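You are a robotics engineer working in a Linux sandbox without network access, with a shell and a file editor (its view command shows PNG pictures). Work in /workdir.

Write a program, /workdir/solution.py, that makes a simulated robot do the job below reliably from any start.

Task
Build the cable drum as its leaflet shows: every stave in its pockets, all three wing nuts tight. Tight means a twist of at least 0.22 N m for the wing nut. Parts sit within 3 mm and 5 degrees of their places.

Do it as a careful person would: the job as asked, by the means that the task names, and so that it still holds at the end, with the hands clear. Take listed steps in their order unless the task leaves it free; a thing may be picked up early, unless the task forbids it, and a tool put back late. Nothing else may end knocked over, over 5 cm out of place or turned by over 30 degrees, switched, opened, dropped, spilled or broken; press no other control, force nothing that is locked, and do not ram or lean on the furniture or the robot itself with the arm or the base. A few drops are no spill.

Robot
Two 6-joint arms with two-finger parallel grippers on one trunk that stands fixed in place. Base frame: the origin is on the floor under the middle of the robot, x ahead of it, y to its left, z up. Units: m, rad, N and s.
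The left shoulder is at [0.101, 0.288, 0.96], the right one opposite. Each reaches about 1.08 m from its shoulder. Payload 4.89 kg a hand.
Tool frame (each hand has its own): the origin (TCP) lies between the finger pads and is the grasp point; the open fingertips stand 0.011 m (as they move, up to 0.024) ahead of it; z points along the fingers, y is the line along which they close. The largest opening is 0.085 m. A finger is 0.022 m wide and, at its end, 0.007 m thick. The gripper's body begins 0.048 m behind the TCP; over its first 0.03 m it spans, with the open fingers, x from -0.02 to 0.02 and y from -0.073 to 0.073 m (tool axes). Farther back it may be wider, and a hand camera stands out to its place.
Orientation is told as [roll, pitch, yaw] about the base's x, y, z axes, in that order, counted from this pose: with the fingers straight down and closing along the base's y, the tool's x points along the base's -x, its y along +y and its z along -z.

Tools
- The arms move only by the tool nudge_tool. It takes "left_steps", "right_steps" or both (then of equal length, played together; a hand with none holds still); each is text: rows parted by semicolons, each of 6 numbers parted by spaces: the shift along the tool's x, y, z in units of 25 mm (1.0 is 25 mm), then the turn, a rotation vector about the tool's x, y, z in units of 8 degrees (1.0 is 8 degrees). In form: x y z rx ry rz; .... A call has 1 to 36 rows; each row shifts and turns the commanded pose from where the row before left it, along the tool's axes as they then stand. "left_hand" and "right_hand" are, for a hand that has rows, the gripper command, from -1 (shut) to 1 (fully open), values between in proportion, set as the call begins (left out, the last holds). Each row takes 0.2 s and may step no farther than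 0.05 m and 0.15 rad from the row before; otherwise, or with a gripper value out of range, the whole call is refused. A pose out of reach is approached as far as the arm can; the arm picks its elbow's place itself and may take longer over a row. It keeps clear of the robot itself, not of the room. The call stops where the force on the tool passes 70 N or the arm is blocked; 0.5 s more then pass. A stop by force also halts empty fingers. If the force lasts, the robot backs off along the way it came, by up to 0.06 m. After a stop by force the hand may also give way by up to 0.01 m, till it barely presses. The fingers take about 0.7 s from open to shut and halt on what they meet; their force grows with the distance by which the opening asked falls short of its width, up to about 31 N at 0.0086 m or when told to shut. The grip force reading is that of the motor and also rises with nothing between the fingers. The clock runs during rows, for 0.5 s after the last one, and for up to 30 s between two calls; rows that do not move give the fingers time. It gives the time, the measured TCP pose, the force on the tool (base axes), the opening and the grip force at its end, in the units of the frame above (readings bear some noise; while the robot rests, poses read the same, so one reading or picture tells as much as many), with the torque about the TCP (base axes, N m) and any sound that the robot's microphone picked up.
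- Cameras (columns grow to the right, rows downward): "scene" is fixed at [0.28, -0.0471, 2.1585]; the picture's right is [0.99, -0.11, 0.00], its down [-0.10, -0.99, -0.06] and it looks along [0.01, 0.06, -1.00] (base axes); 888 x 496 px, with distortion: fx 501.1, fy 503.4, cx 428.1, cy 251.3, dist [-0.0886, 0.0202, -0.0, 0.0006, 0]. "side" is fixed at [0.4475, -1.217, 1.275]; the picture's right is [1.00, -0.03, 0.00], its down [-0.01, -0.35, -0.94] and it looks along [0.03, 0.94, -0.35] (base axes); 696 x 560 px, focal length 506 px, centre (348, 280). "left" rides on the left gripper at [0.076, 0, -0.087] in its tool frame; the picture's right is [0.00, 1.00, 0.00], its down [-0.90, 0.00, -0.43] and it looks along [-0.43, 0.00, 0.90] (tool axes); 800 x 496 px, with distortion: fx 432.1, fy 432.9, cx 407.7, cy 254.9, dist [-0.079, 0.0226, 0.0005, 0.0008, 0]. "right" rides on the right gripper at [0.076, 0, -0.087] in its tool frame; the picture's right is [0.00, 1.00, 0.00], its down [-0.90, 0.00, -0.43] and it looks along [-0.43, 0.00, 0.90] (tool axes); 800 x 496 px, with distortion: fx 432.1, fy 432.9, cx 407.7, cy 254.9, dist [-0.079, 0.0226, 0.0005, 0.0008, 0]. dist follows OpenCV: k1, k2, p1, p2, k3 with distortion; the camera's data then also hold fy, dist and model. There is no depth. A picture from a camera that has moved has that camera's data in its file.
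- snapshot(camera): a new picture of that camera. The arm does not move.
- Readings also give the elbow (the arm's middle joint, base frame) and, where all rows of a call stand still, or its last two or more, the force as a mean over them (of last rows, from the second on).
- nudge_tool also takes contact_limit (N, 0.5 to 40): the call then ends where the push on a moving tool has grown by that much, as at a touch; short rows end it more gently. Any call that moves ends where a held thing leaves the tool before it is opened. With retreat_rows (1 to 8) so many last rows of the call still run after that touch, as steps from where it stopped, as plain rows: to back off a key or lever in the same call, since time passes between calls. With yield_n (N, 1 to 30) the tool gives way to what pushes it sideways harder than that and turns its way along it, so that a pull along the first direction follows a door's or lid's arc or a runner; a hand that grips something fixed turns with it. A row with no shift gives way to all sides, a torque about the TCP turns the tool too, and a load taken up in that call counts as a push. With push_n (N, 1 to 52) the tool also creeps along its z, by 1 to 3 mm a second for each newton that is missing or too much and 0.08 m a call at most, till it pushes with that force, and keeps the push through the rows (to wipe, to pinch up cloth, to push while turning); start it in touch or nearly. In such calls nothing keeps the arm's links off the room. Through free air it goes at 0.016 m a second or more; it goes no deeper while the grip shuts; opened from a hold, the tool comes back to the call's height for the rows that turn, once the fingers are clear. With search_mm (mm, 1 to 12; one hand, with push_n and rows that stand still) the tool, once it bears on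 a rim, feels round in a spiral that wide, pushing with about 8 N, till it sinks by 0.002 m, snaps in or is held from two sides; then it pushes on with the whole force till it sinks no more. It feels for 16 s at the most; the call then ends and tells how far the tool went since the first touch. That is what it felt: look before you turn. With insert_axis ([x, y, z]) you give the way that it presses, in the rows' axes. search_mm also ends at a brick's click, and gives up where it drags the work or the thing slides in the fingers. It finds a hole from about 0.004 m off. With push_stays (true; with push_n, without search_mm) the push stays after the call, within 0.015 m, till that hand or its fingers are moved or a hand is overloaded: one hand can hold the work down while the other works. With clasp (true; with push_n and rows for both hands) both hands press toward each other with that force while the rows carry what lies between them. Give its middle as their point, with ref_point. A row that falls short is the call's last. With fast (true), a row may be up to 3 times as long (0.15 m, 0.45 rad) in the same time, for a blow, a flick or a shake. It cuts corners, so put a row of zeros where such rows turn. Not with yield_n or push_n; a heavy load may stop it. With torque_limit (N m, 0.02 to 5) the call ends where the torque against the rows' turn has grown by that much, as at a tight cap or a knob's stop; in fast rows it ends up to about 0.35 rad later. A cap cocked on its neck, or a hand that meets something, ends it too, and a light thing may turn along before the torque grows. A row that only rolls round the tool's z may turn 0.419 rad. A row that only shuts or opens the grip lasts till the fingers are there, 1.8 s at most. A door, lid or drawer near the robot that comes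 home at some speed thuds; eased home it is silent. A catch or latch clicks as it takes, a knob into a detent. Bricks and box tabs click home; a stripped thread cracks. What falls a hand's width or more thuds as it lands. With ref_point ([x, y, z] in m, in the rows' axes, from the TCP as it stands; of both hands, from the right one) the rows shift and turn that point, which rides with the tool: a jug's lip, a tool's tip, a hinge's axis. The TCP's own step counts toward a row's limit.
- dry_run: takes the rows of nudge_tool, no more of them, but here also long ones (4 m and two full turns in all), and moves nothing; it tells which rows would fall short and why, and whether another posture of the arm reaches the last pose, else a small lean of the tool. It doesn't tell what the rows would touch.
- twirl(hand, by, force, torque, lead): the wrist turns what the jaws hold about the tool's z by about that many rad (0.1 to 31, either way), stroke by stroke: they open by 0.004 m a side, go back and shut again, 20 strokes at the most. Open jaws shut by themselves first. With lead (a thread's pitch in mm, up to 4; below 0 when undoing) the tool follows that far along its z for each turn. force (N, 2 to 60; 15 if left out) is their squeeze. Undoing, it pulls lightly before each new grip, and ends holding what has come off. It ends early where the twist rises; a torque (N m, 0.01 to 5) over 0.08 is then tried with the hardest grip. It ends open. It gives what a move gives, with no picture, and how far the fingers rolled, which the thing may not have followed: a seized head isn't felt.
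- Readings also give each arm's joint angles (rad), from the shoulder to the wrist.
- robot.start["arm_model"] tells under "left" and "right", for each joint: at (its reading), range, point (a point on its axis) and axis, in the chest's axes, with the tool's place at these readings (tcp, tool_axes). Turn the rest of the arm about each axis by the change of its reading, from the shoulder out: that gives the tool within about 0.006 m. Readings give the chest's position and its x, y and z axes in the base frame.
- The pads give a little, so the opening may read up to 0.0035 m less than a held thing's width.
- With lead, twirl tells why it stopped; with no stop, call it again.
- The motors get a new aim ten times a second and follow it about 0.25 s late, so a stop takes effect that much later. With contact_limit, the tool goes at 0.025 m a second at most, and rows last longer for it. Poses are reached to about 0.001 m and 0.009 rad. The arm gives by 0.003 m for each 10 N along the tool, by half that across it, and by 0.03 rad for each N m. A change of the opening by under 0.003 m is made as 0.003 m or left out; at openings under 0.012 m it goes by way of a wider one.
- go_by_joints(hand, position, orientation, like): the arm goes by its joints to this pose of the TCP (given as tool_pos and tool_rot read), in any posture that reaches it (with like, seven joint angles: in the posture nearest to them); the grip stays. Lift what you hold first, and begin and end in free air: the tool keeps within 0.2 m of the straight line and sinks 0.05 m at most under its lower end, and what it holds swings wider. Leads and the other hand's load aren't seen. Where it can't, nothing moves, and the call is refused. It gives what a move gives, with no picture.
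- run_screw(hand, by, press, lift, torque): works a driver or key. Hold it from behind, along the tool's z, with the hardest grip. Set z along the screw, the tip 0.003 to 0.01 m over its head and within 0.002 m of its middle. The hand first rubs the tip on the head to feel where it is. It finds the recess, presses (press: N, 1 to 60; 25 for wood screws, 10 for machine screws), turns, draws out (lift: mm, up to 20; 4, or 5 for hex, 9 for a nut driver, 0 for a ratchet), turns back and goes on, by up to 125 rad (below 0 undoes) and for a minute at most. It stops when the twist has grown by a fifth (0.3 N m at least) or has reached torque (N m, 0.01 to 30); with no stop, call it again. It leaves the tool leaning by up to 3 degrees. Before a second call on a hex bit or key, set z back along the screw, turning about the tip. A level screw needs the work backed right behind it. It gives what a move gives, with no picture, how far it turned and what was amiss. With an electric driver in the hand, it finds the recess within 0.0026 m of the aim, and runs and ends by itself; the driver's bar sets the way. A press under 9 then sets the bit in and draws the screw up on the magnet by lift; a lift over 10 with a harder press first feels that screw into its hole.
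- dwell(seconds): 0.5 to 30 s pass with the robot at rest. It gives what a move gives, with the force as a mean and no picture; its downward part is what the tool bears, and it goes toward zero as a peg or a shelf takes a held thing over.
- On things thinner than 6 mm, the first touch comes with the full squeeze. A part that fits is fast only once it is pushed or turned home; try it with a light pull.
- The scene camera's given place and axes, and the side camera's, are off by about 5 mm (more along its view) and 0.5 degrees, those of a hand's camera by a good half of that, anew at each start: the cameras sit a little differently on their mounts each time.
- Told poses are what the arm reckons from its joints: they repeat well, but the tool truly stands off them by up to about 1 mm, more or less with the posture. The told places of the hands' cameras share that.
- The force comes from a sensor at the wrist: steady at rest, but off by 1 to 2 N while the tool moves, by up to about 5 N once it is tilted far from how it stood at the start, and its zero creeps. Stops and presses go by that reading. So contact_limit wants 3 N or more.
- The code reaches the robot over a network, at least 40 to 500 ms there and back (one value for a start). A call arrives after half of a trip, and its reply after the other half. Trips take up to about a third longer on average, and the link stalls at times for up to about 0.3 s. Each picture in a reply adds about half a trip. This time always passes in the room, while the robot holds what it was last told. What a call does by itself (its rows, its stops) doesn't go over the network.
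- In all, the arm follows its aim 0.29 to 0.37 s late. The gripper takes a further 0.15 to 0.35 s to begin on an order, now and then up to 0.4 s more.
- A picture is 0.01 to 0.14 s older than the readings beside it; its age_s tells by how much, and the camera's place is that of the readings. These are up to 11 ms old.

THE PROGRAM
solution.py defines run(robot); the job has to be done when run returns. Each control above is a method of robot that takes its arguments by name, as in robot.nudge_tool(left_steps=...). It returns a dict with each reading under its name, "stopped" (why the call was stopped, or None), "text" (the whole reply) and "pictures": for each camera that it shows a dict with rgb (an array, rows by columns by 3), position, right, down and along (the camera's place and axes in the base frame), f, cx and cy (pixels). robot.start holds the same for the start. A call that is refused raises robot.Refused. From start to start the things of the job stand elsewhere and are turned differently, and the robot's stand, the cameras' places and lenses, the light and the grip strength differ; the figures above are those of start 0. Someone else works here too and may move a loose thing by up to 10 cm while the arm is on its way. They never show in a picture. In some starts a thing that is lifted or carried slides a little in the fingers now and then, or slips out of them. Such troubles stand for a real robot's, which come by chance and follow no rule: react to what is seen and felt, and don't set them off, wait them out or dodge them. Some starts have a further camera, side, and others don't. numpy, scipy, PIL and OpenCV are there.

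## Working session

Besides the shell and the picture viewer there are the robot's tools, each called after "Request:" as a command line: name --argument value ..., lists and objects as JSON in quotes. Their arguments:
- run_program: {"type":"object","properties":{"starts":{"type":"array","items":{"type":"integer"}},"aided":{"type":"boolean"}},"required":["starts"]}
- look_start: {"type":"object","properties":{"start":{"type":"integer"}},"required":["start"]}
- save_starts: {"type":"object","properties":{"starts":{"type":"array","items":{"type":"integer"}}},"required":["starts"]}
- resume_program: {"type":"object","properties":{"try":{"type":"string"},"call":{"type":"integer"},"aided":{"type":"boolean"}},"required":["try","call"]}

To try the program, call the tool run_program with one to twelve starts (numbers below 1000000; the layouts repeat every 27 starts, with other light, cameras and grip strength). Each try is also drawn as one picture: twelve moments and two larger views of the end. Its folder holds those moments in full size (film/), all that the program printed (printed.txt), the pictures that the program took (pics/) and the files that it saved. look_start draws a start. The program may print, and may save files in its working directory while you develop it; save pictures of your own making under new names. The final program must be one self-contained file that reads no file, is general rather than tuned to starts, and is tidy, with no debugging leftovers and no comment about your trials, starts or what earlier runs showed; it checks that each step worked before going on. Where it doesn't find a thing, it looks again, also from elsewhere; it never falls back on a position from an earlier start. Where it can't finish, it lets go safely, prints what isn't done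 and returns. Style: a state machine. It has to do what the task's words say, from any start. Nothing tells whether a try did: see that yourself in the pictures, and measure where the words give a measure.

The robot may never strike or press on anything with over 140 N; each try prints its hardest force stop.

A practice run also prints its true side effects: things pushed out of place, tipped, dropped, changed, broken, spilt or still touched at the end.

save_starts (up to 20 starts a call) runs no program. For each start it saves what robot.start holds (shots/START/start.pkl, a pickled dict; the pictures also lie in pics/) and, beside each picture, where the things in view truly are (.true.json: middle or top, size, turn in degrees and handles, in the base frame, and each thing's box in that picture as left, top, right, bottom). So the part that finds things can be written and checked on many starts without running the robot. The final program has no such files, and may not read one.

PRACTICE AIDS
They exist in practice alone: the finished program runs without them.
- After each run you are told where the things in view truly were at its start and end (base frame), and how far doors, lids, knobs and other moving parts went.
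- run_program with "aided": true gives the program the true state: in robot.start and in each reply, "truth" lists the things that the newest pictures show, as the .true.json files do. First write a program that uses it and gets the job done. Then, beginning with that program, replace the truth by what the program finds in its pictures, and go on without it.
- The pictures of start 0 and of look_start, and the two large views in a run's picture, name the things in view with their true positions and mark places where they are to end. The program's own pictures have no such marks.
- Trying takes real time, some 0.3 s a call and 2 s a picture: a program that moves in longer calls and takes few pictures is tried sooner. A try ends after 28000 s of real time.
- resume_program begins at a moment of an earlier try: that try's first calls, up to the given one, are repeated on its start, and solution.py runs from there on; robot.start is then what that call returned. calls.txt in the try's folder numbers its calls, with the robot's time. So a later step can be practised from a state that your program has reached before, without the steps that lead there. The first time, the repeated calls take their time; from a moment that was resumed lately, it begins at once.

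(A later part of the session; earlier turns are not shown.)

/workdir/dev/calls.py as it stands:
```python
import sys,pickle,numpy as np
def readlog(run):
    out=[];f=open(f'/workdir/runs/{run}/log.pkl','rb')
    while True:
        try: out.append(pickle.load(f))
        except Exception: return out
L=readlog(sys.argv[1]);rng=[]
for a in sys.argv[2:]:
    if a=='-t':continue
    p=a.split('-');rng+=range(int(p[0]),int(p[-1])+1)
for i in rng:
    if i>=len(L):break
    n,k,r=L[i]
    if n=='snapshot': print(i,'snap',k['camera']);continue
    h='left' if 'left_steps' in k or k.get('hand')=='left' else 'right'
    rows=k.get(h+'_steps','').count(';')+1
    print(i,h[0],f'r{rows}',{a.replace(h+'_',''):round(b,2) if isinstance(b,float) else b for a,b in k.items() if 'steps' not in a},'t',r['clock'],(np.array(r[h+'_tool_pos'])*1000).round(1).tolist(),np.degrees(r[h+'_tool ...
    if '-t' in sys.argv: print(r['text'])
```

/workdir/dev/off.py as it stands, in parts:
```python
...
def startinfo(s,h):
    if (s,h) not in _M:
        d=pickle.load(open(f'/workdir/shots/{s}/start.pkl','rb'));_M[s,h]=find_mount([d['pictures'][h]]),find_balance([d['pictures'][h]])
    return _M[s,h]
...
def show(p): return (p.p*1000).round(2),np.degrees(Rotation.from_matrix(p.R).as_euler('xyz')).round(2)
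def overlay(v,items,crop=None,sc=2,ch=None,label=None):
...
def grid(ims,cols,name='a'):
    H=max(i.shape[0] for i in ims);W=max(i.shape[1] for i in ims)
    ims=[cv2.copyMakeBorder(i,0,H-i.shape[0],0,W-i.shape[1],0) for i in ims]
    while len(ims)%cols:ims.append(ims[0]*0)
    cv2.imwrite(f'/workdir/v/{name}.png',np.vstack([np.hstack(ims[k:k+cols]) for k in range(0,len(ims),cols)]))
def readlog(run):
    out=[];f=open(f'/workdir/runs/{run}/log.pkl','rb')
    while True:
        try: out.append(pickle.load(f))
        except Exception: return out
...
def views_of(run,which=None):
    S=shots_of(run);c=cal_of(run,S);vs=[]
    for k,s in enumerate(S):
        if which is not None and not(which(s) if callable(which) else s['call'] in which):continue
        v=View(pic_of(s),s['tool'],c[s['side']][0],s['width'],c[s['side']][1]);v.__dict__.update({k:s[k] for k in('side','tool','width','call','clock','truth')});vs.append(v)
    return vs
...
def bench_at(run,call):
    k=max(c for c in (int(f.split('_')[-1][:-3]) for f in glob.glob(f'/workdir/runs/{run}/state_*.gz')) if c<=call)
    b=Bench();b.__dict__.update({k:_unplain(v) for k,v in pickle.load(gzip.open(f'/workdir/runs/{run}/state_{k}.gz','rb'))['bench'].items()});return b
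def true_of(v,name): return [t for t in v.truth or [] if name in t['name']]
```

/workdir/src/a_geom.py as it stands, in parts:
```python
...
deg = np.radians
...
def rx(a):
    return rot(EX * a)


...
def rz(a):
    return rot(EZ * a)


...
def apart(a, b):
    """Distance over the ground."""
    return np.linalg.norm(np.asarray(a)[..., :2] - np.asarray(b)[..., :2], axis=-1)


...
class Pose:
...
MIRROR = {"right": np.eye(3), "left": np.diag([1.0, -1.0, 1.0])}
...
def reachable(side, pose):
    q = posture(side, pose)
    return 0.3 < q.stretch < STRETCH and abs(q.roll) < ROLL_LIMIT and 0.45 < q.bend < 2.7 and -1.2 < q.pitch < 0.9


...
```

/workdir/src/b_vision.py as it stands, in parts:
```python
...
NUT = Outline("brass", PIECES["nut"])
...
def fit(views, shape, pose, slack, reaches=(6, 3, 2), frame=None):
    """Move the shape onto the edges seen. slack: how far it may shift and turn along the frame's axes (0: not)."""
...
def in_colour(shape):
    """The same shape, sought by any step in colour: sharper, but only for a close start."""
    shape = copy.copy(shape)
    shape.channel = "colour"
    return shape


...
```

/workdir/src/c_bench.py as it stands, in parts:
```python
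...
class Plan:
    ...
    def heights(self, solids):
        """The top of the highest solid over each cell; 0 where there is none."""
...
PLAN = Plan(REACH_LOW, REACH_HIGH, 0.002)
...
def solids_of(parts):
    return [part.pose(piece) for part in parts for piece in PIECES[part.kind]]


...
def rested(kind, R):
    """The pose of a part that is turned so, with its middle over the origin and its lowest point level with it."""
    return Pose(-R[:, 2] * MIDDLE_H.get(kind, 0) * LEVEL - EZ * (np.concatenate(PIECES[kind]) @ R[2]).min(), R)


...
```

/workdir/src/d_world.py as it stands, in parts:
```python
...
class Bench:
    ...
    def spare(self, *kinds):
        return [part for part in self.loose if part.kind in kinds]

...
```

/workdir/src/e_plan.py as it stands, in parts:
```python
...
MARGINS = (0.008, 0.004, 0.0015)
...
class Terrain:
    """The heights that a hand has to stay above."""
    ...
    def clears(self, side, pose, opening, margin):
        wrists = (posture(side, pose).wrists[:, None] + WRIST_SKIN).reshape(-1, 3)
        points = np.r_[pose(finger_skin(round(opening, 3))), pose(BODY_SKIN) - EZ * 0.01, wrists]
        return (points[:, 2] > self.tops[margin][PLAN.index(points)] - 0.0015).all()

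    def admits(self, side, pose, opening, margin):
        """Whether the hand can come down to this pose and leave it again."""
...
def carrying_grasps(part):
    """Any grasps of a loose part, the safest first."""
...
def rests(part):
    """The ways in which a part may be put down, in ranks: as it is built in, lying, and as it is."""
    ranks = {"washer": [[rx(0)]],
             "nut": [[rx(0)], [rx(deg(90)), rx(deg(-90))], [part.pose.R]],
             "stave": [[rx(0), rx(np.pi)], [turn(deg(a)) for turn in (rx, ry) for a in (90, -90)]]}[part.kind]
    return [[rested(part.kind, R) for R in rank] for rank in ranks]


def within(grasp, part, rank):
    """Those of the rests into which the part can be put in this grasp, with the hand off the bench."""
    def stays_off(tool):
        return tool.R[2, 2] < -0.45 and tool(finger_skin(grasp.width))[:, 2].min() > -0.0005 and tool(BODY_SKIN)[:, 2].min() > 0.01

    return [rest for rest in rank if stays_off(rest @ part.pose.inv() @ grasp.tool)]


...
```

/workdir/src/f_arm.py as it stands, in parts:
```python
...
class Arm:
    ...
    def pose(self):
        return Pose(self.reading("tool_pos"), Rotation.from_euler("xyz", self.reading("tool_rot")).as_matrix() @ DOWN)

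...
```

```bash
cd /workdir && awk '/^\[0\]/,/^\[200\]/' runs/014_start23/debug.txt | grep -v "^        \(base\|cover\|rack\|washer\)" | cut -c1-230 | head -120
```

```text
[0] SURVEY t 0.0 real 0
     [16] drum [777.3 -62.  755.1] [ 0.   0.  88.7]
     [16] UPDATE 7 z 740.1 
        nut [656.7 216.6 748.7] [  90.     0.  -144.8] 
        nut [822.9 366.4 748.7] [ 90.   -0.  -42.2] 
        nut [692.  330.2 748.7] [  90.     0.  -108.1] 
        staves 9 set() False set() set() set() set()
     [18] feel True off [-0.  -0.7 10.2] F [-0.5, -0.2, 1.5] w 0.0201 load 
     [19] drum [777.3 -62.  755.3] [ 0.   0.  88.7]
     [19] UPDATE 7 z 740.3 
        nut [656.8 216.5 748.9] [  90.     0.  -144.9] 
        nut [822.9 366.6 748.9] [ 90.    0.  -41.4] 
        nut [692.  330.3 748.9] [  90.     0.  -108.1] 
        staves 9 set() False set() set() set() set()
[19] PICK t 43.3 real 99 left washer [767.1 104.5 740.3] [0. 0. 0.] grasp [767.1 101.4 767.7] [180. -15.  90.] 0.028 goal [724.  210.  740.3] [  0.   0. 180.]
     [22] track refit d [0.5 0.6 0. ] ang 0.0 sup 0.78 53
     [22] refit washer moved [ 0.5 -1.4  0. ] to [767.6 103.1 740.3] [0. 0. 0.]
     [23] feel False off [ 1.   0.3 -0.5] F [-0.3, -0.4, 0.6] w 0.0399 load 
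!! [27] PICK: the fingers missed the washer
[27] RECOVER t 68.0 real 146
[29] SURVEY t 71.3 real 152
     [47] drum [777.3 -62.5 755.3] [ 0.   0.  88.7]
     [47] UPDATE 8 z 740.3 
        nut [658.  215.6 748.9] [  90.    -0.  -144.1] 
        nut [691.2 329.5 748.9] [  90.     0.  -107.6] 
        nut [822.4 366.3 748.9] [ 90.    0.  -40.8] 
        staves 9 set() False set() set() set() set()
[47] PICK t 101.8 real 216 left washer [705.5 124.  740.3] [0. 0. 0.] grasp [705.5 124.  765.7] [-180.    0.   90.] 0.028 goal [636.  280.  740.3] [ 0.   0.  22.5]
     [49] track refit d [ 0.4 -0.2  0. ] ang 0.0 sup 0.71 48
     [49] refit washer moved [ 0.4 -1.2  0. ] to [705.9 122.9 740.3] [0. 0. 0.]
     [50] feel False off [0.2 0.1 0.6] F [-0.2, -0.1, 0.2] w 0.0403 load 
[52] STAGE t 123.5 real 243
     [54] track check_load d [-0.  -0.2  0.1] ang 0.1 sup 0.37 20
     [54] held [-0.3 -0.1 26. ] [179.9   0.   90. ]
     [56] feel True off [-0.2  0.1  7.9] F [0.1, 0.3, 0.9] w 0.0277 load [635.8 280.2 740.2]
     [60] track refit d [0.1 0.2 0. ] ang 0.0 sup 0.72 49
     [60] refit washer moved [0.1 0.2 0. ] to [635.8 280.4 740.3] [ 0.   0.  22.5]
[60] MOVE_BASE t 135.9 real 267
     [63] drum [777.6 -62.5 755.3] [ 0.   0.  88.7]
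     [64] feel False off [ 0.1 -0.5  0.3] F [0.4, -0.1, -0.3] w 0.034 load 
     [69] drum [743.6  -6.2 755.3] [ 0.   0.  95.7]
[69] PICK t 155.6 real 297 left stave [818.2 306.  796.3] [ 0.   0.  90.1] grasp [818.2 306.  846.3] [180.    0.   90.1] 0.012
     [72] track refit d [0.4 1.1 0. ] ang 0.4 sup 0.81 78
     [72] refit stave moved [2.4 0.1 0. ] to [820.6 306.1 796.3] [ 0.   0.  89.7]
     [73] feel False off [-0.3  0.4 -0. ] F [-0.1, -0.2, 0.7] w 0.0304 load 
[76] SET_STAVE t 172.0 real 321
!! [77] SET_STAVE: the stave has slipped
[77] RECOVER t 175.9 real 328
[79] SURVEY t 179.2 real 331
     [95] drum [743.2  -6.2 755.3] [ 0.   0.  95.4]
     [95] UPDATE 7 z 740.3 
        stave [749.4 -72.2 796.3] [-12.5   0.    5.4] 
        nut [657.  216.3 748.9] [  90.     0.  -144.3] 
        nut [822.3 366.6 748.9] [ 90.    0.  -42.2] 
        nut [691.1 329.  748.9] [  90.     0.  -107.1] 
        staves 9 set() False set() set() set() set()
[95] PICK t 205.9 real 390 right stave [749.4 -72.2 796.3] [-12.5   0.    5.4] grasp [748.4 -61.4 845.1] [-167.5    0.  -174.6] 0.012
     [98] track refit d [-0.3 -0.5  0. ] ang 0.1 sup 0.22 26
!! [98] PICK: the stave is not where it was
[98] RECOVER t 221.7 real 411
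[99] SURVEY t 223.9 real 414
     [116] drum [742.8  -6.2 755.3] [ 0.   0.  95.5]
     [116] UPDATE 8 z 740.3 
        stave [749.2 -72.1 796.3] [-12.5   0.    5.5] 
        nut [657.4 215.8 748.9] [  90.     0.  -145.8] 
        nut [821.3 366.4 748.5] [ 97.3 -15.9 -48.4] 
        nut [691.2 329.2 748.9] [  90.     0.  -107.6] 
        staves 9 set() False set() set() set() set()
[116] PICK t 251.0 real 474 right stave [749.2 -72.1 796.3] [-12.5   0.    5.5] grasp [748.1 -61.4 845.1] [167.5   0.    5.5] 0.012
     [119] track refit d [0.2 0.2 0. ] ang 3.3 sup 0.43 41
!! [119] PICK: the stave is not where it was
[119] RECOVER t 272.3 real 502
[120] SURVEY t 274.6 real 504
     [135] drum [743.   -6.3 755.3] [ 0.   0.  95.4]
     [135] UPDATE 7 z 740.3 
        stave [749.3 -72.2 796.3] [-12.5   0.    5.4] 
        nut [656.9 217.  748.9] [  90.     0.  -144.1] 
        nut [692.5 328.3 747.3] [ 118.    -0.  -110.7] 
        nut [822.3 365.9 748.9] [ 90.    0.  -42.5] 
        staves 9 set() False set() set() set() set()
[135] PICK t 298.9 real 554 right stave [749.3 -72.2 796.3] [-12.5   0.    5.4] grasp [748.3 -61.4 845.1] [-167.4    6.8 -173. ] 0.012
     [138] track refit d [ 0.1 -0.4  0. ] ang 0.4 sup 0.18 21
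!! [138] PICK: the stave is not where it was
[138] RECOVER t 314.8 real 574
[139] SURVEY t 317.0 real 576
     [156] drum [743.   -6.4 755.3] [ 0.   0.  95.4]
     [156] UPDATE 8 z 740.3 
        stave [749.3 -72.3 796.3] [-12.5   0.    5.4] 
        nut [691.2 329.  748.9] [  90.     0.  -107.2] 
        nut [658.  215.7 748.9] [  90.     0.  -143.7] 
        nut [822.4 367.2 748.9] [ 90.    0.  -39.3] 
        staves 9 set() False set() set() set() set()
[156] PICK t 344.0 real 634 right stave [749.3 -72.3 796.3] [-12.5   0.    5.4] grasp [748.3 -61.5 845.1] [-167.4   -6.8 -176.1] 0.012
     [159] track refit d [ 0.5 -0.6  0. ] ang 0.6 sup 0.22 28
!! [159] PICK: the stave is not where it was
[159] RECOVER t 360.5 real 656
[160] SURVEY t 362.6 real 659
     [175] drum [743.   -6.1 755.3] [ 0.   0.  95.5]
     [175] UPDATE 7 z 740.3 
        stave [749.3 -72.  796.3] [-12.5   0.    5.5] 
        nut [656.3 216.3 748.9] [  90.     0.  -143.8] 
        nut [821.9 366.6 748.9] [ 90.    0.  -40.2] 
        nut [692.7 328.7 748.9] [  90.     0.  -107.1] 
        staves 9 set() False set() set() set() set()
[175] PICK t 383.3 real 705 right stave [749.3 -72.  796.3] [-12.5   0.    5.5] grasp [748.3 -61.3 845.1] [167.4   6.8   3.9] 0.012
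     [178] track refit d [0.5 0.  0. ] ang 3.8 sup 0.46 44
     [178] refit stave moved [-0.5 -7.   0. ] to [748.8 -79.  796.3] [-12.5   0.    9.2]
[178] PICK t 402.3 real 731 right stave [748.8 -79.  796.3] [-12.5   0.    9.2] grasp [747.1 -68.3 845.1] [167.5   0.    9.2] 0.012
     [180] track refit d [-0.2 -0.2  0. ] ang 0.1 sup 0.45 43
     [180] refit stave moved [-1.2 -0.2  0. ] to [747.6 -79.2 796.3] [-12.5   0.    9.1]
     [181] feel False off [ 0.  -0.1  0.3] F [0.1, 0.1, 0.0] w 0.0304 load 
[183] SET_STAVE t 412.0 real 748
     [185] track check_load d [-2.8 -0.4  5.2] ang 1.3 sup 0.60 47
     [185] held [ 3.2 -0.1 45.3] [180.   -1.3   0. ]
     [185] drum [743.   -5.6 755.3] [ 0.   0.  95.6]
     [187] feel True off [ 0.3 -0.6  9.6] F [0.8, 0.2, 0.6] w 0.0119 load [750.7 -81.2 800.9]
     [188] track check_load d [-0.7  0.   0.6] ang 0.3 sup 0.60 46
     [188] held [ 7.4 -0.  42.4] [179.9   1.1  -0. ]
     [193] feel True off [0.4 0.2 5.4] F [-0.4, -0.2, 0.9] w 0.0119 load [750.9 -80.4 796.7]
[195] PICK t 434.8 real 787 left stave [820.  234.5 796.3] [ 0.   0.  89.7] grasp [820.  234.5 846.3] [180.    0.   89.7] 0.012
```

View /workdir/runs/014_start23/film.png

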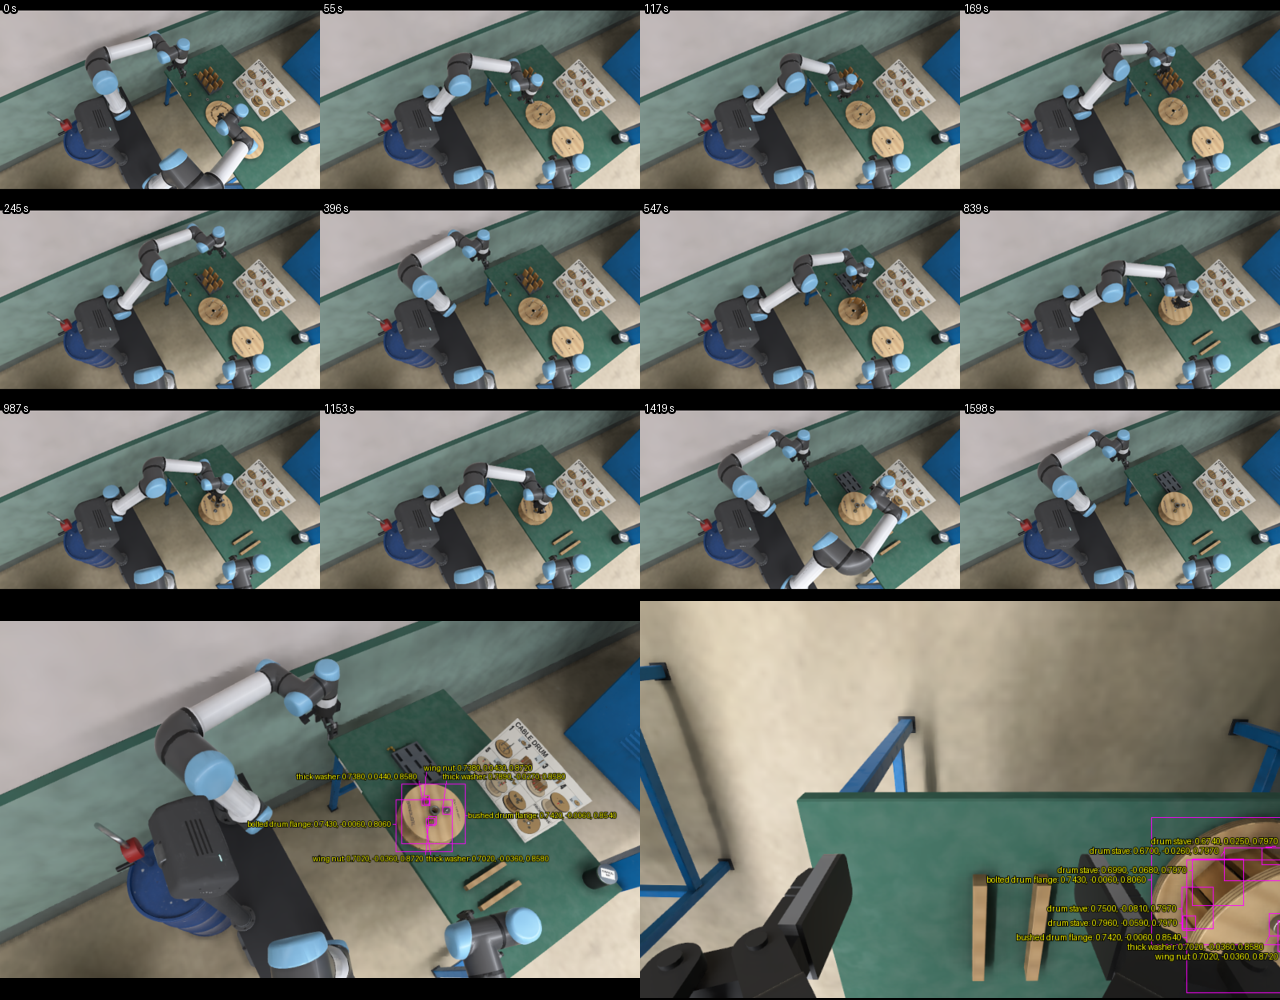

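```bash
cd /workdir && python3 dev/calls.py 014_start23 20-29 73-78 | cut -c1-230; cat > /tmp/t6.py <<'EOF'
exec(open('/workdir/dev/off.py').read())
run='014_start23'
V=views_of(run,[22,98,119,178,180,185])
ims=[]
for v in V:
    print(v.call,[(t['name'],t['centre'],t['tilt'],t['yaw']) for t in v.truth if apart(t['centre'],v.tool.p)<0.05])
    ims.append(overlay(v,[],None,sc=0.6,label=f"{v.call}"))
grid(ims,2)
EOF
OMP_NUM_THREADS=1 python3 /tmp/t6.py
```

```text
20 l r5 {} t 55.3 [647.2, 55.4, 937.9] [-0.2, 0.0, 0.0] F [-0.2, -0.4, -0.4] T [0.07, -0.02, 0.01] w 0.0201 0.0  
21 l r17 {'hand': -0.06} t 59.6 [767.0, 102.0, 812.5] [0.0, 15.0, -90.1] F [-0.3, -0.8, 0.3] T [0.09, -0.05, 0.03] w 0.0399 0.0  
22 snap left
23 l r10 {'contact_limit': 6} t 62.7 [768.6, 100.3, 767.2] [0.0, 14.9, -90.1] F [-0.3, -0.4, 0.6] T [0.04, -0.03, 0.01] w 0.0399 0.1  
24 l r2 {} t 63.9 [768.1, 99.1, 767.3] [0.0, 14.9, -90.1] F [-0.1, -0.3, 0.1] T [0.04, -0.01, 0.03] w 0.0399 0.0  
25 l r2 {} t 65.1 [767.1, 100.7, 768.2] [0.2, 15.2, -89.7] F [0.2, -0.6, -0.8] T [0.12, 0.03, 0.04] w 0.0399 0.0  
26 l r2 {} t 66.4 [767.9, 100.0, 768.1] [0.2, 15.2, -89.7] F [0.3, -0.3, -1.4] T [0.08, 0.04, 0.04] w 0.0399 0.0  
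27 l r1 {'hand': -1.0} t 68.0 [768.0, 100.1, 768.2] [-0.1, 14.8, -89.7] F [0.1, -0.3, -1.1] T [0.09, 0.02, 0.04] w 0.0 34.1  
28 l r1 {'hand': -0.81} t 69.4 [768.0, 100.1, 768.1] [-0.1, 14.8, -89.7] F [0.1, -0.3, -1.0] T [0.08, 0.01, 0.04] w 0.0079 0.1  
29 l r5 {} t 71.3 [767.4, 99.5, 812.7] [-0.1, 14.8, -89.7] F [-0.5, -0.4, -0.8] T [0.08, -0.06, -0.01] w 0.0079 0.1  
73 l r11 {'contact_limit': 6} t 167.5 [820.3, 306.5, 846.3] [-0.3, 0.1, -89.9] F [-0.1, -0.2, 0.7] T [0.02, -0.01, 0.01] w 0.0304 0.0  
74 l r2 {} t 168.7 [821.2, 305.9, 846.1] [0.2, -0.1, -90.5] F [-0.4, 0.1, 0.6] T [-0.02, -0.05, 0.01] w 0.0304 0.1  
75 l r1 {'hand': -1.0} t 170.1 [821.2, 305.9, 846.1] [0.2, -0.1, -90.5] F [-0.3, -0.1, 0.7] T [0.01, -0.02, 0.01] w 0.0119 44.3  
76 l r5 {} t 172.0 [821.4, 306.0, 890.8] [0.2, -0.1, -90.5] F [0.4, -0.4, -0.9] T [0.06, 0.05, 0.0] w 0.0119 43.8  
77 l r17 {} t 175.9 [749.6, -81.7, 986.1] [-0.3, 0.0, -174.2] F [-0.4, 0.0, -1.0] T [-0.01, -0.05, 0.02] w 0.0 35.4 stopped in row 17 (left hand): the held thing left the tool; the commanded pose is now the measured one 
78 l r1 {'hand': -0.81} t 177.4 [749.7, -81.5, 986.0] [-0.2, 0.0, -174.2] F [-0.5, 0.0, -0.7] T [0.0, -0.05, 0.02] w 0.0079 0.0  
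22 [('thick washer', [0.767, 0.103, 0.744], 0, -58.0)]
98 [('bolted drum flange', [0.743, -0.006, 0.806], 0, 6.0), ('drum stave', [0.753, -0.066, 0.805], 0, -171.0)]
119 [('bolted drum flange', [0.743, -0.006, 0.806], 0, 6.0), ('drum stave', [0.753, -0.066, 0.805], 0, -171.0)]
178 [('bolted drum flange', [0.743, -0.006, 0.806], 0, 6.0), ('drum stave', [0.753, -0.066, 0.805], 0, -171.0)]
180 [('drum stave', [0.753, -0.066, 0.805], 0, -171.0)]
185 [('drum stave', [0.743, -0.082, 0.946], 1, 6.0)]
```

View /workdir/v/a.png

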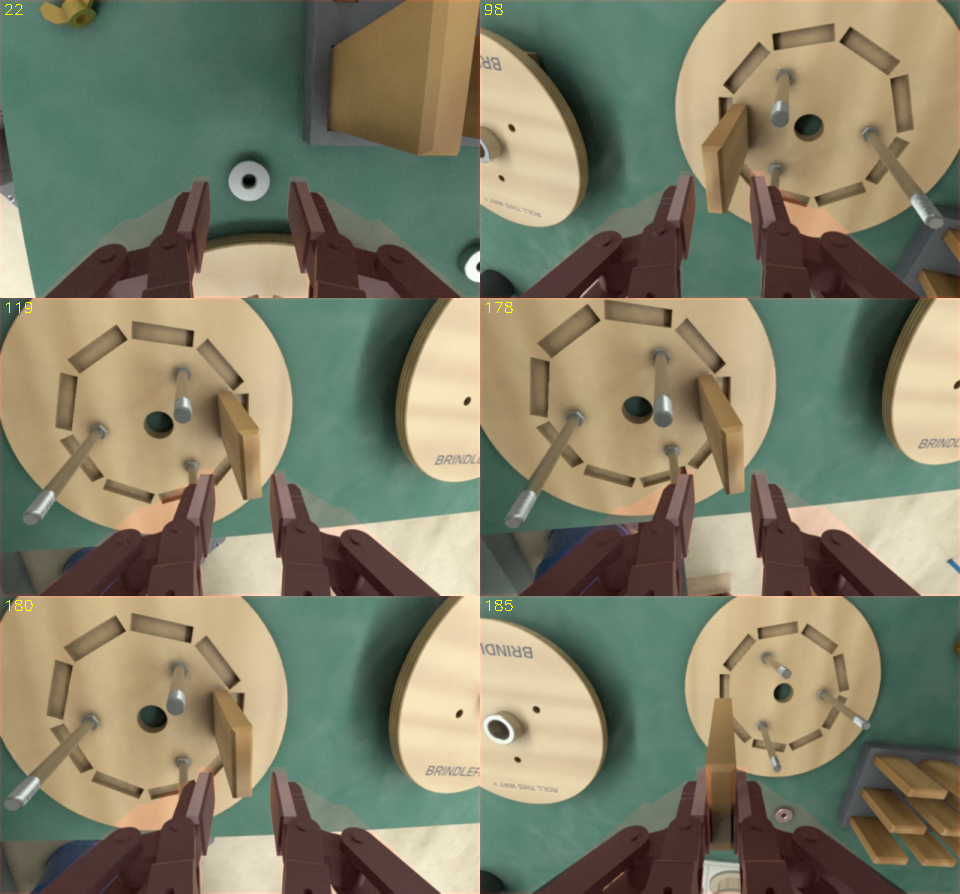

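```bash
cd /workdir && cat > /tmp/t7.py <<'EOF'
exec(open('/workdir/dev/off.py').read())
L=readlog('014_start23')
for i in range(21,32):
    n,k,r=L[i];print(i,n,list(r['pictures']),[(t['name'][:12],t['centre']) for t in r.get('truth') or [] if 'washer' in t['name']])
print(L[27][2]['text'])
L=readlog('014_start24')
for i in (560,561,441,442,443,917,918,919): print(i,L[i][2]['text'][:420].replace('\n',' | '))
EOF
python3 /tmp/t7.py; ls runs/014_start23 | head -20; ls runs/014_start23/film; head -5 runs/014_start23/calls.txt
```

```text
21 nudge_tool [] [('thick washer', [0.944, 0.036, 0.744]), ('thick washer', [1.021, 0.003, 0.744]), ('thick washer', [0.767, 0.103, 0.744])]
22 snapshot ['left'] [('thick washer', [0.944, 0.036, 0.744]), ('thick washer', [1.021, 0.003, 0.744]), ('thick washer', [0.767, 0.103, 0.744])]
23 nudge_tool [] [('thick washer', [0.944, 0.036, 0.744]), ('thick washer', [1.021, 0.003, 0.744]), ('thick washer', [0.705, 0.123, 0.744])]
24 nudge_tool [] [('thick washer', [0.944, 0.036, 0.744]), ('thick washer', [1.021, 0.003, 0.744]), ('thick washer', [0.705, 0.123, 0.744])]
25 nudge_tool [] [('thick washer', [0.944, 0.036, 0.744]), ('thick washer', [1.021, 0.003, 0.744]), ('thick washer', [0.705, 0.123, 0.744])]
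26 nudge_tool [] [('thick washer', [0.944, 0.036, 0.744]), ('thick washer', [1.021, 0.003, 0.744]), ('thick washer', [0.705, 0.123, 0.744])]
27 nudge_tool [] [('thick washer', [0.944, 0.036, 0.744]), ('thick washer', [1.021, 0.003, 0.744]), ('thick washer', [0.705, 0.123, 0.744])]
28 nudge_tool [] [('thick washer', [0.944, 0.036, 0.744]), ('thick washer', [1.021, 0.003, 0.744]), ('thick washer', [0.705, 0.123, 0.744])]
29 nudge_tool [] [('thick washer', [0.944, 0.036, 0.744]), ('thick washer', [1.021, 0.003, 0.744]), ('thick washer', [0.705, 0.123, 0.744])]
30 nudge_tool [] [('thick washer', [0.944, 0.036, 0.744]), ('thick washer', [1.021, 0.003, 0.744]), ('thick washer', [0.705, 0.123, 0.744])]
31 nudge_tool [] [('thick washer', [0.944, 0.036, 0.744]), ('thick washer', [1.021, 0.003, 0.744]), ('thick washer', [0.705, 0.123, 0.744])]
clock: 68.0
left_tool_pos: [0.768, 0.1001, 0.7682]
left_tool_rot: [-0.002, 0.258, -1.565]
left_contact_force: [0.1, -0.3, -1.1]
left_mean force: [0.25, -0.42, -1.13]
left_wrist_torque: [0.09, 0.02, 0.04]
left_width: 0.0
left_finger_force: 34.1
left_joint angles: [0.326, 0.97, 0.0, 1.105, 1.988, 1.813, -1.229]
left_elbow: [0.3899, 0.3009, 1.2]
right_tool_pos: [0.4798, -0.4192, 1.0603]
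right_tool_rot: [-0.002, 0.004, -0.005]
right_contact_force: [0.6, -0.4, -0.1]
right_mean force: [0.54, -0.42, -0.07]
right_wrist_torque: [0.07, 0.08, 0.0]
right_width: 0.0851
right_finger_force: 0.0
right_joint angles: [-0.321, -0.204, 0.0, 1.963, 1.756, 1.574, -0.316]
right_elbow: [-0.0199, -0.3859, 1.376]
left joints allow a turn about the tool's z of: [1.745, -4.189]
chest position: [-0.0, -0.0, 0.9597]
chest axes: [[1.0, 0.0, 0.0], [0.0, 1.0, 0.0], [0.0, 0.0, 1.0]]
560 clock: 1161.5 | left_tool_pos: [0.7248, 0.415, 0.764] | left_tool_rot: [0.0, 0.871, 2.712] | left_contact_force: [0.0, -0.1, -1.3] | left_wrist_torque: [-0.01, -0.09, -0.01] | left_width: 0.0504 | left_finger_force: 0.1 | left_joint angles: [-0.415, 0.85, 0.0, 2.07, 3.588, 0.962, 2.515] | left_elbow: [0.3549, 0.5419, 1.2401] | right_tool_pos: [0.4803, -0.419, 1.0608] | right_tool_rot: [0.0, -0.002, -0.009] | right_contact_force: [-0.3, -0
561 clock: 1162.7 | left_tool_pos: [0.7248, 0.4149, 0.764] | left_tool_rot: [0.001, 0.871, 2.712] | left_contact_force: [0.2, -0.3, -1.4] | left_mean force: [-0.16, -0.14, -0.78] | left_wrist_torque: [-0.02, -0.08, -0.01] | left_width: 0.004 | left_finger_force: 37.2 | left_joint angles: [-0.415, 0.85, 0.0, 2.07, 3.588, 0.962, 2.515] | left_elbow: [0.3549, 0.5419, 1.2401] | right_tool_pos: [0.4803, -0.4191, 1.0608] | right_tool_rot: [0.0, -0.
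441 taken
442 clock: 902.7 | left_tool_pos: [0.6715, 0.2544, 0.7649] | left_tool_rot: [-0.002, 0.867, 0.827] | left_contact_force: [-0.3, 1.7, 0.5] | left_wrist_torque: [-0.04, -0.08, 0.23] | left_width: 0.0501 | left_finger_force: 0.1 | left_joint angles: [-0.143, 0.908, 0.0, 1.297, 1.466, 1.068, 0.485] | left_elbow: [0.3929, 0.4611, 1.2211] | right_tool_pos: [0.4811, -0.4203, 1.0594] | right_tool_rot: [-0.002, 0.004, 0.002] | right_contact_force: [-0
443 clock: 905.1 | left_tool_pos: [0.6714, 0.2541, 0.7647] | left_tool_rot: [-0.002, 0.875, 0.825] | left_contact_force: [0.0, 1.4, 0.2] | left_mean force: [-0.02, 1.4, 0.67] | left_wrist_torque: [0.0, -0.06, 0.19] | left_width: 0.0164 | left_finger_force: 41.1 | left_joint angles: [-0.143, 0.913, 0.0, 1.293, 1.457, 1.063, 0.482] | left_elbow: [0.394, 0.4611, 1.22] | right_tool_pos: [0.4811, -0.4203, 1.0594] | right_tool_rot: [0.0, 0.004, 0.0
917 clock: 1829.1 | left_tool_pos: [0.7678, 0.3684, 0.7646] | left_tool_rot: [-0.005, 0.871, -0.832] | left_contact_force: [0.1, 0.5, 1.5] | left_wrist_torque: [-0.11, -0.12, 0.16] | left_width: 0.0501 | left_finger_force: 0.0 | left_joint angles: [0.065, 1.204, 0.0, 0.696, 1.19, 2.126, -0.555] | left_elbow: [0.4551, 0.3879, 1.112] | right_tool_pos: [0.4803, -0.4208, 1.0601] | right_tool_rot: [0.005, 0.003, -0.002] | right_contact_force: [-0.
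918 clock: 1830.2 | left_tool_pos: [0.7671, 0.3693, 0.7646] | left_tool_rot: [-0.007, 0.871, -0.832] | left_contact_force: [0.2, 0.7, 1.3] | left_wrist_torque: [-0.1, -0.1, 0.19] | left_width: 0.0501 | left_finger_force: 0.2 | left_joint angles: [0.063, 1.201, 0.0, 0.702, 1.194, 2.128, -0.557] | left_elbow: [0.455, 0.3881, 1.1141] | right_tool_pos: [0.4804, -0.4207, 1.0601] | right_tool_rot: [0.005, 0.003, -0.002] | right_contact_force: [-0.5
919 clock: 1832.2 | left_tool_pos: [0.7668, 0.3691, 0.7645] | left_tool_rot: [-0.007, 0.871, -0.839] | left_contact_force: [0.0, 0.5, 1.4] | left_mean force: [0.1, 0.58, 1.76] | left_wrist_torque: [-0.09, -0.13, 0.17] | left_width: 0.0152 | left_finger_force: 41.0 | left_joint angles: [0.065, 1.197, 0.0, 0.71, 1.201, 2.131, -0.562] | left_elbow: [0.4549, 0.388, 1.115] | right_tool_pos: [0.4803, -0.4208, 1.0601] | right_tool_rot: [0.005, 0.003
cal.pkl
calls.txt
debug.txt
film
film.png
log.pkl
pics
printed.txt
solution.py
state_0.gz
state_116.gz
state_120.gz
state_135.gz
state_139.gz
state_156.gz
state_160.gz
state_175.gz
state_178.gz
state_19.gz
state_195.gz
00_0s.png
01_55s.png
02_117s.png
03_169s.png
04_245s.png
05_396s.png
06_547s.png
07_839s.png
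08_987s.png
09_1153s.png
10_1419s.png
11_1598s.png
1 2.0 s nudge_tool
2 4.3 s nudge_tool
3 4.5 s snapshot
4 6.6 s nudge_tool
5 6.8 s snapshot
```

```bash
cd /workdir && cat > /tmp/t8.py <<'EOF'
exec(open('/workdir/dev/off.py').read())
b=bench_at('014_start23',566)
p=b.spare('nut')[0];print(show(p.pose),show(b.rack.pose))
here=Terrain(b,p)
for g in carrying_grasps(p):
    r=[(s,m) for s in MIRROR for m in MARGINS if here.admits(s,g.tool,g.opening,m)]
    print(show(g.tool),g.width,round(g.opening,3),'reach',reachable('left',g.tool),'clear',[here.clears('left',g.tool,g.opening,m) for m in MARGINS],r,[len(within(g,p,k)) for k in rests(p)])
im=np.clip((here.things-0.73)*3000,0,255).astype(np.uint8);im=cv2.cvtColor(im,cv2.COLOR_GRAY2BGR);im[PLAN.heights(solids_of([p]))>0]=(0,200,255);im[~b.table,2]=80
grid([cv2.resize(im[::-1,::-1],None,fx=1.2,fy=1.2)],1)
EOF
python3 /tmp/t8.py
```

```text
(array([829.77, 373.61, 748.92]), array([ 90.  ,   0.  , -43.07])) (array([875.93, 235.16, 740.32]), array([ 0.  ,  0.  , 89.92]))
(array([819.87, 363.02, 765.28]), array([180.  ,   0.  ,  46.93])) 0.038 0.05 reach True clear [np.False_, np.False_, np.False_] [] [0, 1, 1]
(array([819.87, 363.02, 765.28]), array([-180.  ,    0.  , -133.07])) 0.038 0.05 reach True clear [np.False_, np.False_, np.False_] [] [0, 1, 1]
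(array([812.95, 355.62, 765.36]), array([180.  , -50.  ,  46.93])) 0.038 0.05 reach True clear [np.False_, np.False_, np.False_] [] [1, 1, 1]
(array([826.79, 370.42, 765.36]), array([-180.  ,  -50.  , -133.07])) 0.038 0.05 reach False clear [np.False_, np.False_, np.False_] [] [0, 1, 1]
(array([812.55, 355.19, 763.13]), array([180.  , -60.  ,  46.93])) 0.038 0.05 reach True clear [np.False_, np.False_, np.False_] [] [0, 1, 1]
(array([827.19, 370.85, 763.13]), array([-180.  ,  -60.  , -133.07])) 0.038 0.05 reach False clear [np.False_, np.False_, np.False_] [] [0, 1, 1]
(array([824.1 , 367.54, 767.65]), array([180.  ,  30.  ,  46.93])) 0.038 0.05 reach True clear [np.False_, np.False_, np.False_] [] [0, 1, 1]
(array([815.64, 358.49, 767.65]), array([-180.  ,   30.  , -133.07])) 0.038 0.05 reach True clear [np.False_, np.False_, np.False_] [] [0, 1, 1]
(array([825.62, 369.17, 766.89]), array([180.  ,  40.  ,  46.93])) 0.038 0.05 reach True clear [np.False_, np.False_, np.False_] [] [0, 1, 1]
(array([814.12, 356.87, 766.89]), array([-180.  ,   40.  , -133.07])) 0.038 0.05 reach True clear [np.False_, np.False_, np.False_] [] [0, 1, 1]
(array([817.92, 360.93, 767.33]), array([180.  , -15.  ,  46.93])) 0.038 0.05 reach True clear [np.False_, np.False_, np.False_] [] [0, 1, 1]
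(array([821.82, 365.11, 767.33]), array([-180.  ,  -15.  , -133.07])) 0.038 0.05 reach True clear [np.False_, np.False_, np.False_] [] [0, 1, 1]
(array([821.82, 365.11, 767.33]), array([180.  ,  15.  ,  46.93])) 0.038 0.05 reach True clear [np.False_, np.False_, np.False_] [] [0, 1, 1]
(array([817.92, 360.93, 767.33]), array([-180.  ,   15.  , -133.07])) 0.038 0.05 reach True clear [np.False_, np.False_, np.False_] [] [0, 1, 1]
(array([815.64, 358.49, 767.65]), array([180.  , -30.  ,  46.93])) 0.038 0.05 reach True clear [np.False_, np.False_, np.False_] [] [0, 1, 1]
(array([824.1 , 367.54, 767.65]), array([-180.  ,  -30.  , -133.07])) 0.038 0.05 reach True clear [np.False_, np.False_, np.False_] [] [0, 1, 1]
(array([814.12, 356.87, 766.89]), array([180.  , -40.  ,  46.93])) 0.038 0.05 reach True clear [np.False_, np.False_, np.False_] [] [0, 1, 1]
(array([825.62, 369.17, 766.89]), array([-180.  ,  -40.  , -133.07])) 0.038 0.05 reach True clear [np.False_, np.False_, np.False_] [] [0, 1, 1]
(array([819.87, 363.02, 765.28]), array([180.  ,   0.  ,  46.93])) 0.038 0.045 reach True clear [np.False_, np.False_, np.False_] [] [0, 1, 1]
(array([823.97, 367.4 , 765.28]), array([180.  ,   0.  ,  46.93])) 0.038 0.045 reach True clear [np.False_, np.False_, np.False_] [] [0, 1, 1]
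(array([815.77, 358.64, 765.28]), array([180.  ,   0.  ,  46.93])) 0.038 0.045 reach True clear [np.False_, np.False_, np.False_] [] [0, 1, 1]
(array([819.87, 363.02, 765.28]), array([-180.  ,    0.  , -133.07])) 0.038 0.045 reach True clear [np.False_, np.False_, np.False_] [] [0, 1, 1]
(array([815.77, 358.64, 765.28]), array([-180.  ,    0.  , -133.07])) 0.038 0.045 reach True clear [np.False_, np.False_, np.False_] [] [0, 1, 1]
(array([823.97, 367.4 , 765.28]), array([-180.  ,    0.  , -133.07])) 0.038 0.045 reach True clear [np.False_, np.False_, np.False_] [] [0, 1, 1]
(array([822.6 , 365.94, 766.66]), array([180.  ,   0.  , -43.07])) 0.021 0.033 reach True clear [np.False_, np.False_, np.False_] [] [0, 1, 1]
(array([822.6 , 365.94, 766.66]), array([180.  ,   0.  , 136.93])) 0.021 0.033 reach True clear [np.False_, np.False_, np.False_] [] [0, 1, 1]
(array([819.35, 368.98, 768.93]), array([180.  , -20.  , -43.07])) 0.021 0.033 reach True clear [np.False_, np.False_, np.False_] [] [0, 1, 1]
(array([825.85, 362.91, 768.93]), array([180.  , -20.  , 136.93])) 0.021 0.033 reach True clear [np.False_, np.False_, np.False_] [] [0, 1, 1]
(array([825.85, 362.91, 768.93]), array([180.  ,  20.  , -43.07])) 0.021 0.033 reach True clear [np.False_, np.False_, np.False_] [] [0, 1, 1]
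(array([819.35, 368.98, 768.93]), array([180.  ,  20.  , 136.93])) 0.021 0.033 reach True clear [np.False_, np.False_, np.False_] [] [0, 1, 1]
(array([815.81, 372.29, 767.95]), array([180.  , -40.  , -43.07])) 0.021 0.033 reach True clear [np.False_, np.False_, np.False_] [] [0, 1, 1]
(array([829.4 , 359.59, 767.95]), array([180.  , -40.  , 136.93])) 0.021 0.033 reach True clear [np.False_, np.False_, np.False_] [] [0, 1, 1]
```

View /workdir/v/a.png

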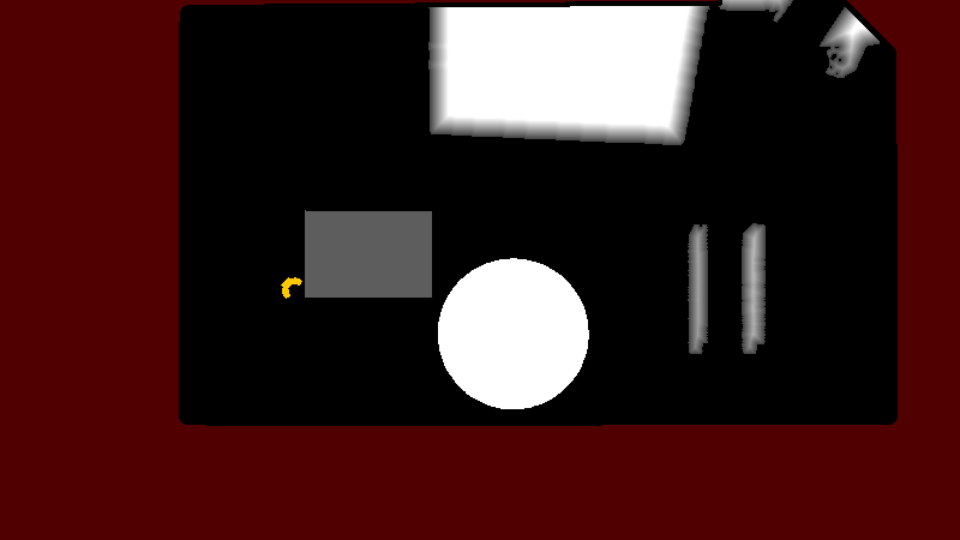

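```bash
cd /workdir && cat > /tmp/t9.py <<'EOF'
exec(open('/workdir/dev/off.py').read())
for run in ('014_start21','014_start24'):
    V=views_of(run,lambda s:s['call']>318 and s['tool'].p[2]<0.83)
    n=0
    for v in V:
        T=[t for t in true_of(v,'wing nut') if apart(t['centre'],v.tool.p)<0.05 and t['centre'][2]<0.752 and t['tilt']>80]
        if not T: continue
        t=T[0];n+=1
        if n%4: continue
        best=None
        for roll in (-17,-8,0,8,17):
            g=Pose([*t['centre'][:2],0.7395],rz(deg(t['yaw'])))@rested('nut',rx(deg(t['tilt']))@rz(deg(roll)))
            f=fit([v],NUT,g,(0.003,0.003,0.003,0.02,0.05,0.1),(8,5,3,2))
            f=fit([v],in_colour(NUT),f.pose,(0.003,0.003,0.003,0.02,0.05,0.1),(2,))
            if best is None or f.count>best.count: best=f
        R=best.pose.R
        print(run,v.call,t['tilt'],'tilt %.1f roll %.1f'%(np.degrees(np.arccos(R[2,2])),np.degrees(np.arctan2(R[2,0],R[2,1]))),'z %.1f'%(best.pose.p[2]*1000),'sup %.2f'%best.support,best.count)
EOF
OMP_NUM_THREADS=1 python3 /tmp/t9.py
```

```text
bash:  6592 Killed                     OMP_NUM_THREADS=1 python3 /tmp/t9.py
```

```bash
cd /workdir && free -m; cat /sys/fs/cgroup/memory.max 2>/dev/null; df -h /workdir | tail -1; du -sh runs; sed -i "s/    V=views_of(run,lambda s:s\['call'\]>318 and s\['tool'\].p\[2\]<0.83)/    V=views_of(run,[s['call'] for s in shots_of(run) if s['call']>318 and s['tool'].p[2]<0.83][::3])/; s/if n%4: continue/pass/" /tmp/t9.py; OMP_NUM_THREADS=1 python3 /tmp/t9.py
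```

```text
               total        used        free      shared  buff/cache   available
Mem:            3984         243        3841          13          47        3741
Swap:              0           0           0
/dev/vda        252G  3.2G   78G   4% /
1.6G	runs
014_start21 323 90 tilt 90.2 roll 18.4 z 747.6 sup 0.90 63
014_start21 338 90 tilt 90.4 roll -1.8 z 744.6 sup 0.82 62
014_start21 378 90 tilt 90.1 roll -17.9 z 747.2 sup 0.92 58
014_start21 404 90 tilt 90.7 roll -5.6 z 749.4 sup 1.00 74
014_start21 419 119 tilt 119.3 roll -0.1 z 751.4 sup 0.95 63
014_start21 432 90 tilt 89.9 roll 17.9 z 747.5 sup 0.90 69
014_start21 448 90 tilt 89.8 roll 15.8 z 748.8 sup 0.83 63
014_start21 461 90 tilt 89.7 roll 16.0 z 748.7 sup 0.83 63
014_start21 474 90 tilt 89.6 roll 15.6 z 748.8 sup 0.80 61
014_start21 574 90 tilt 90.0 roll -18.1 z 747.4 sup 0.85 60
014_start21 589 119 tilt 119.5 roll -0.4 z 751.9 sup 0.94 64
014_start21 605 90 tilt 90.1 roll -18.2 z 747.3 sup 0.82 58
014_start21 619 90 tilt 90.0 roll -18.1 z 747.4 sup 0.83 58
014_start21 633 119 tilt 119.3 roll -0.3 z 751.5 sup 0.96 64
014_start21 647 90 tilt 90.1 roll 16.9 z 748.1 sup 0.81 64
014_start21 661 90 tilt 90.1 roll 16.9 z 747.8 sup 0.79 63
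014_start21 675 119 tilt 119.2 roll -0.2 z 751.8 sup 0.96 64
014_start24 524 90 tilt 89.9 roll 17.4 z 746.5 sup 0.96 74
014_start24 541 119 tilt 119.1 roll -0.9 z 751.2 sup 0.91 62
014_start24 555 90 tilt 90.1 roll -18.0 z 747.2 sup 0.92 71
014_start24 583 90 tilt 89.0 roll 16.8 z 746.7 sup 0.29 20
014_start24 597 119 tilt 118.8 roll 15.9 z 757.3 sup 0.19 15
014_start24 613 90 tilt 89.9 roll -18.7 z 746.7 sup 0.20 15
014_start24 626 90 tilt 90.3 roll 10.6 z 747.6 sup 0.22 16
014_start24 641 90 tilt 90.2 roll -7.5 z 748.7 sup 0.16 12
014_start24 655 119 tilt 119.0 roll -17.2 z 756.2 sup 0.25 18
014_start24 672 90 tilt 89.4 roll -18.1 z 750.7 sup 0.18 14
014_start24 686 90 tilt 89.8 roll -15.1 z 749.0 sup 0.25 17
014_start24 716 119 tilt 119.4 roll -19.1 z 756.9 sup 0.22 14
014_start24 733 90 tilt 89.6 roll -17.7 z 750.7 sup 0.17 13
014_start24 748 90 tilt 89.9 roll -18.2 z 748.2 sup 0.24 16
014_start24 775 90 tilt 90.1 roll 18.3 z 747.9 sup 0.22 16
014_start24 789 119 tilt 119.9 roll -19.2 z 757.5 sup 0.21 16
014_start24 803 90 tilt 89.8 roll 18.5 z 747.6 sup 0.24 18
014_start24 818 119 tilt 119.8 roll -17.9 z 756.4 sup 0.27 21
014_start24 832 90 tilt 90.0 roll 11.8 z 746.4 sup 0.22 17
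014_start24 846 90 tilt 90.1 roll 17.1 z 747.5 sup 0.23 16
014_start24 859 90 tilt 89.9 roll -3.5 z 748.5 sup 0.24 17
014_start24 872 90 tilt 89.5 roll -16.3 z 748.0 sup 0.19 14
014_start24 888 119 tilt 119.9 roll -18.0 z 756.8 sup 0.25 19
014_start24 902 90 tilt 89.8 roll -6.5 z 746.7 sup 0.20 15
014_start24 916 90 tilt 90.0 roll 0.1 z 747.8 sup 0.20 15
014_start24 950 90 tilt 90.1 roll -9.2 z 746.9 sup 0.19 15
```

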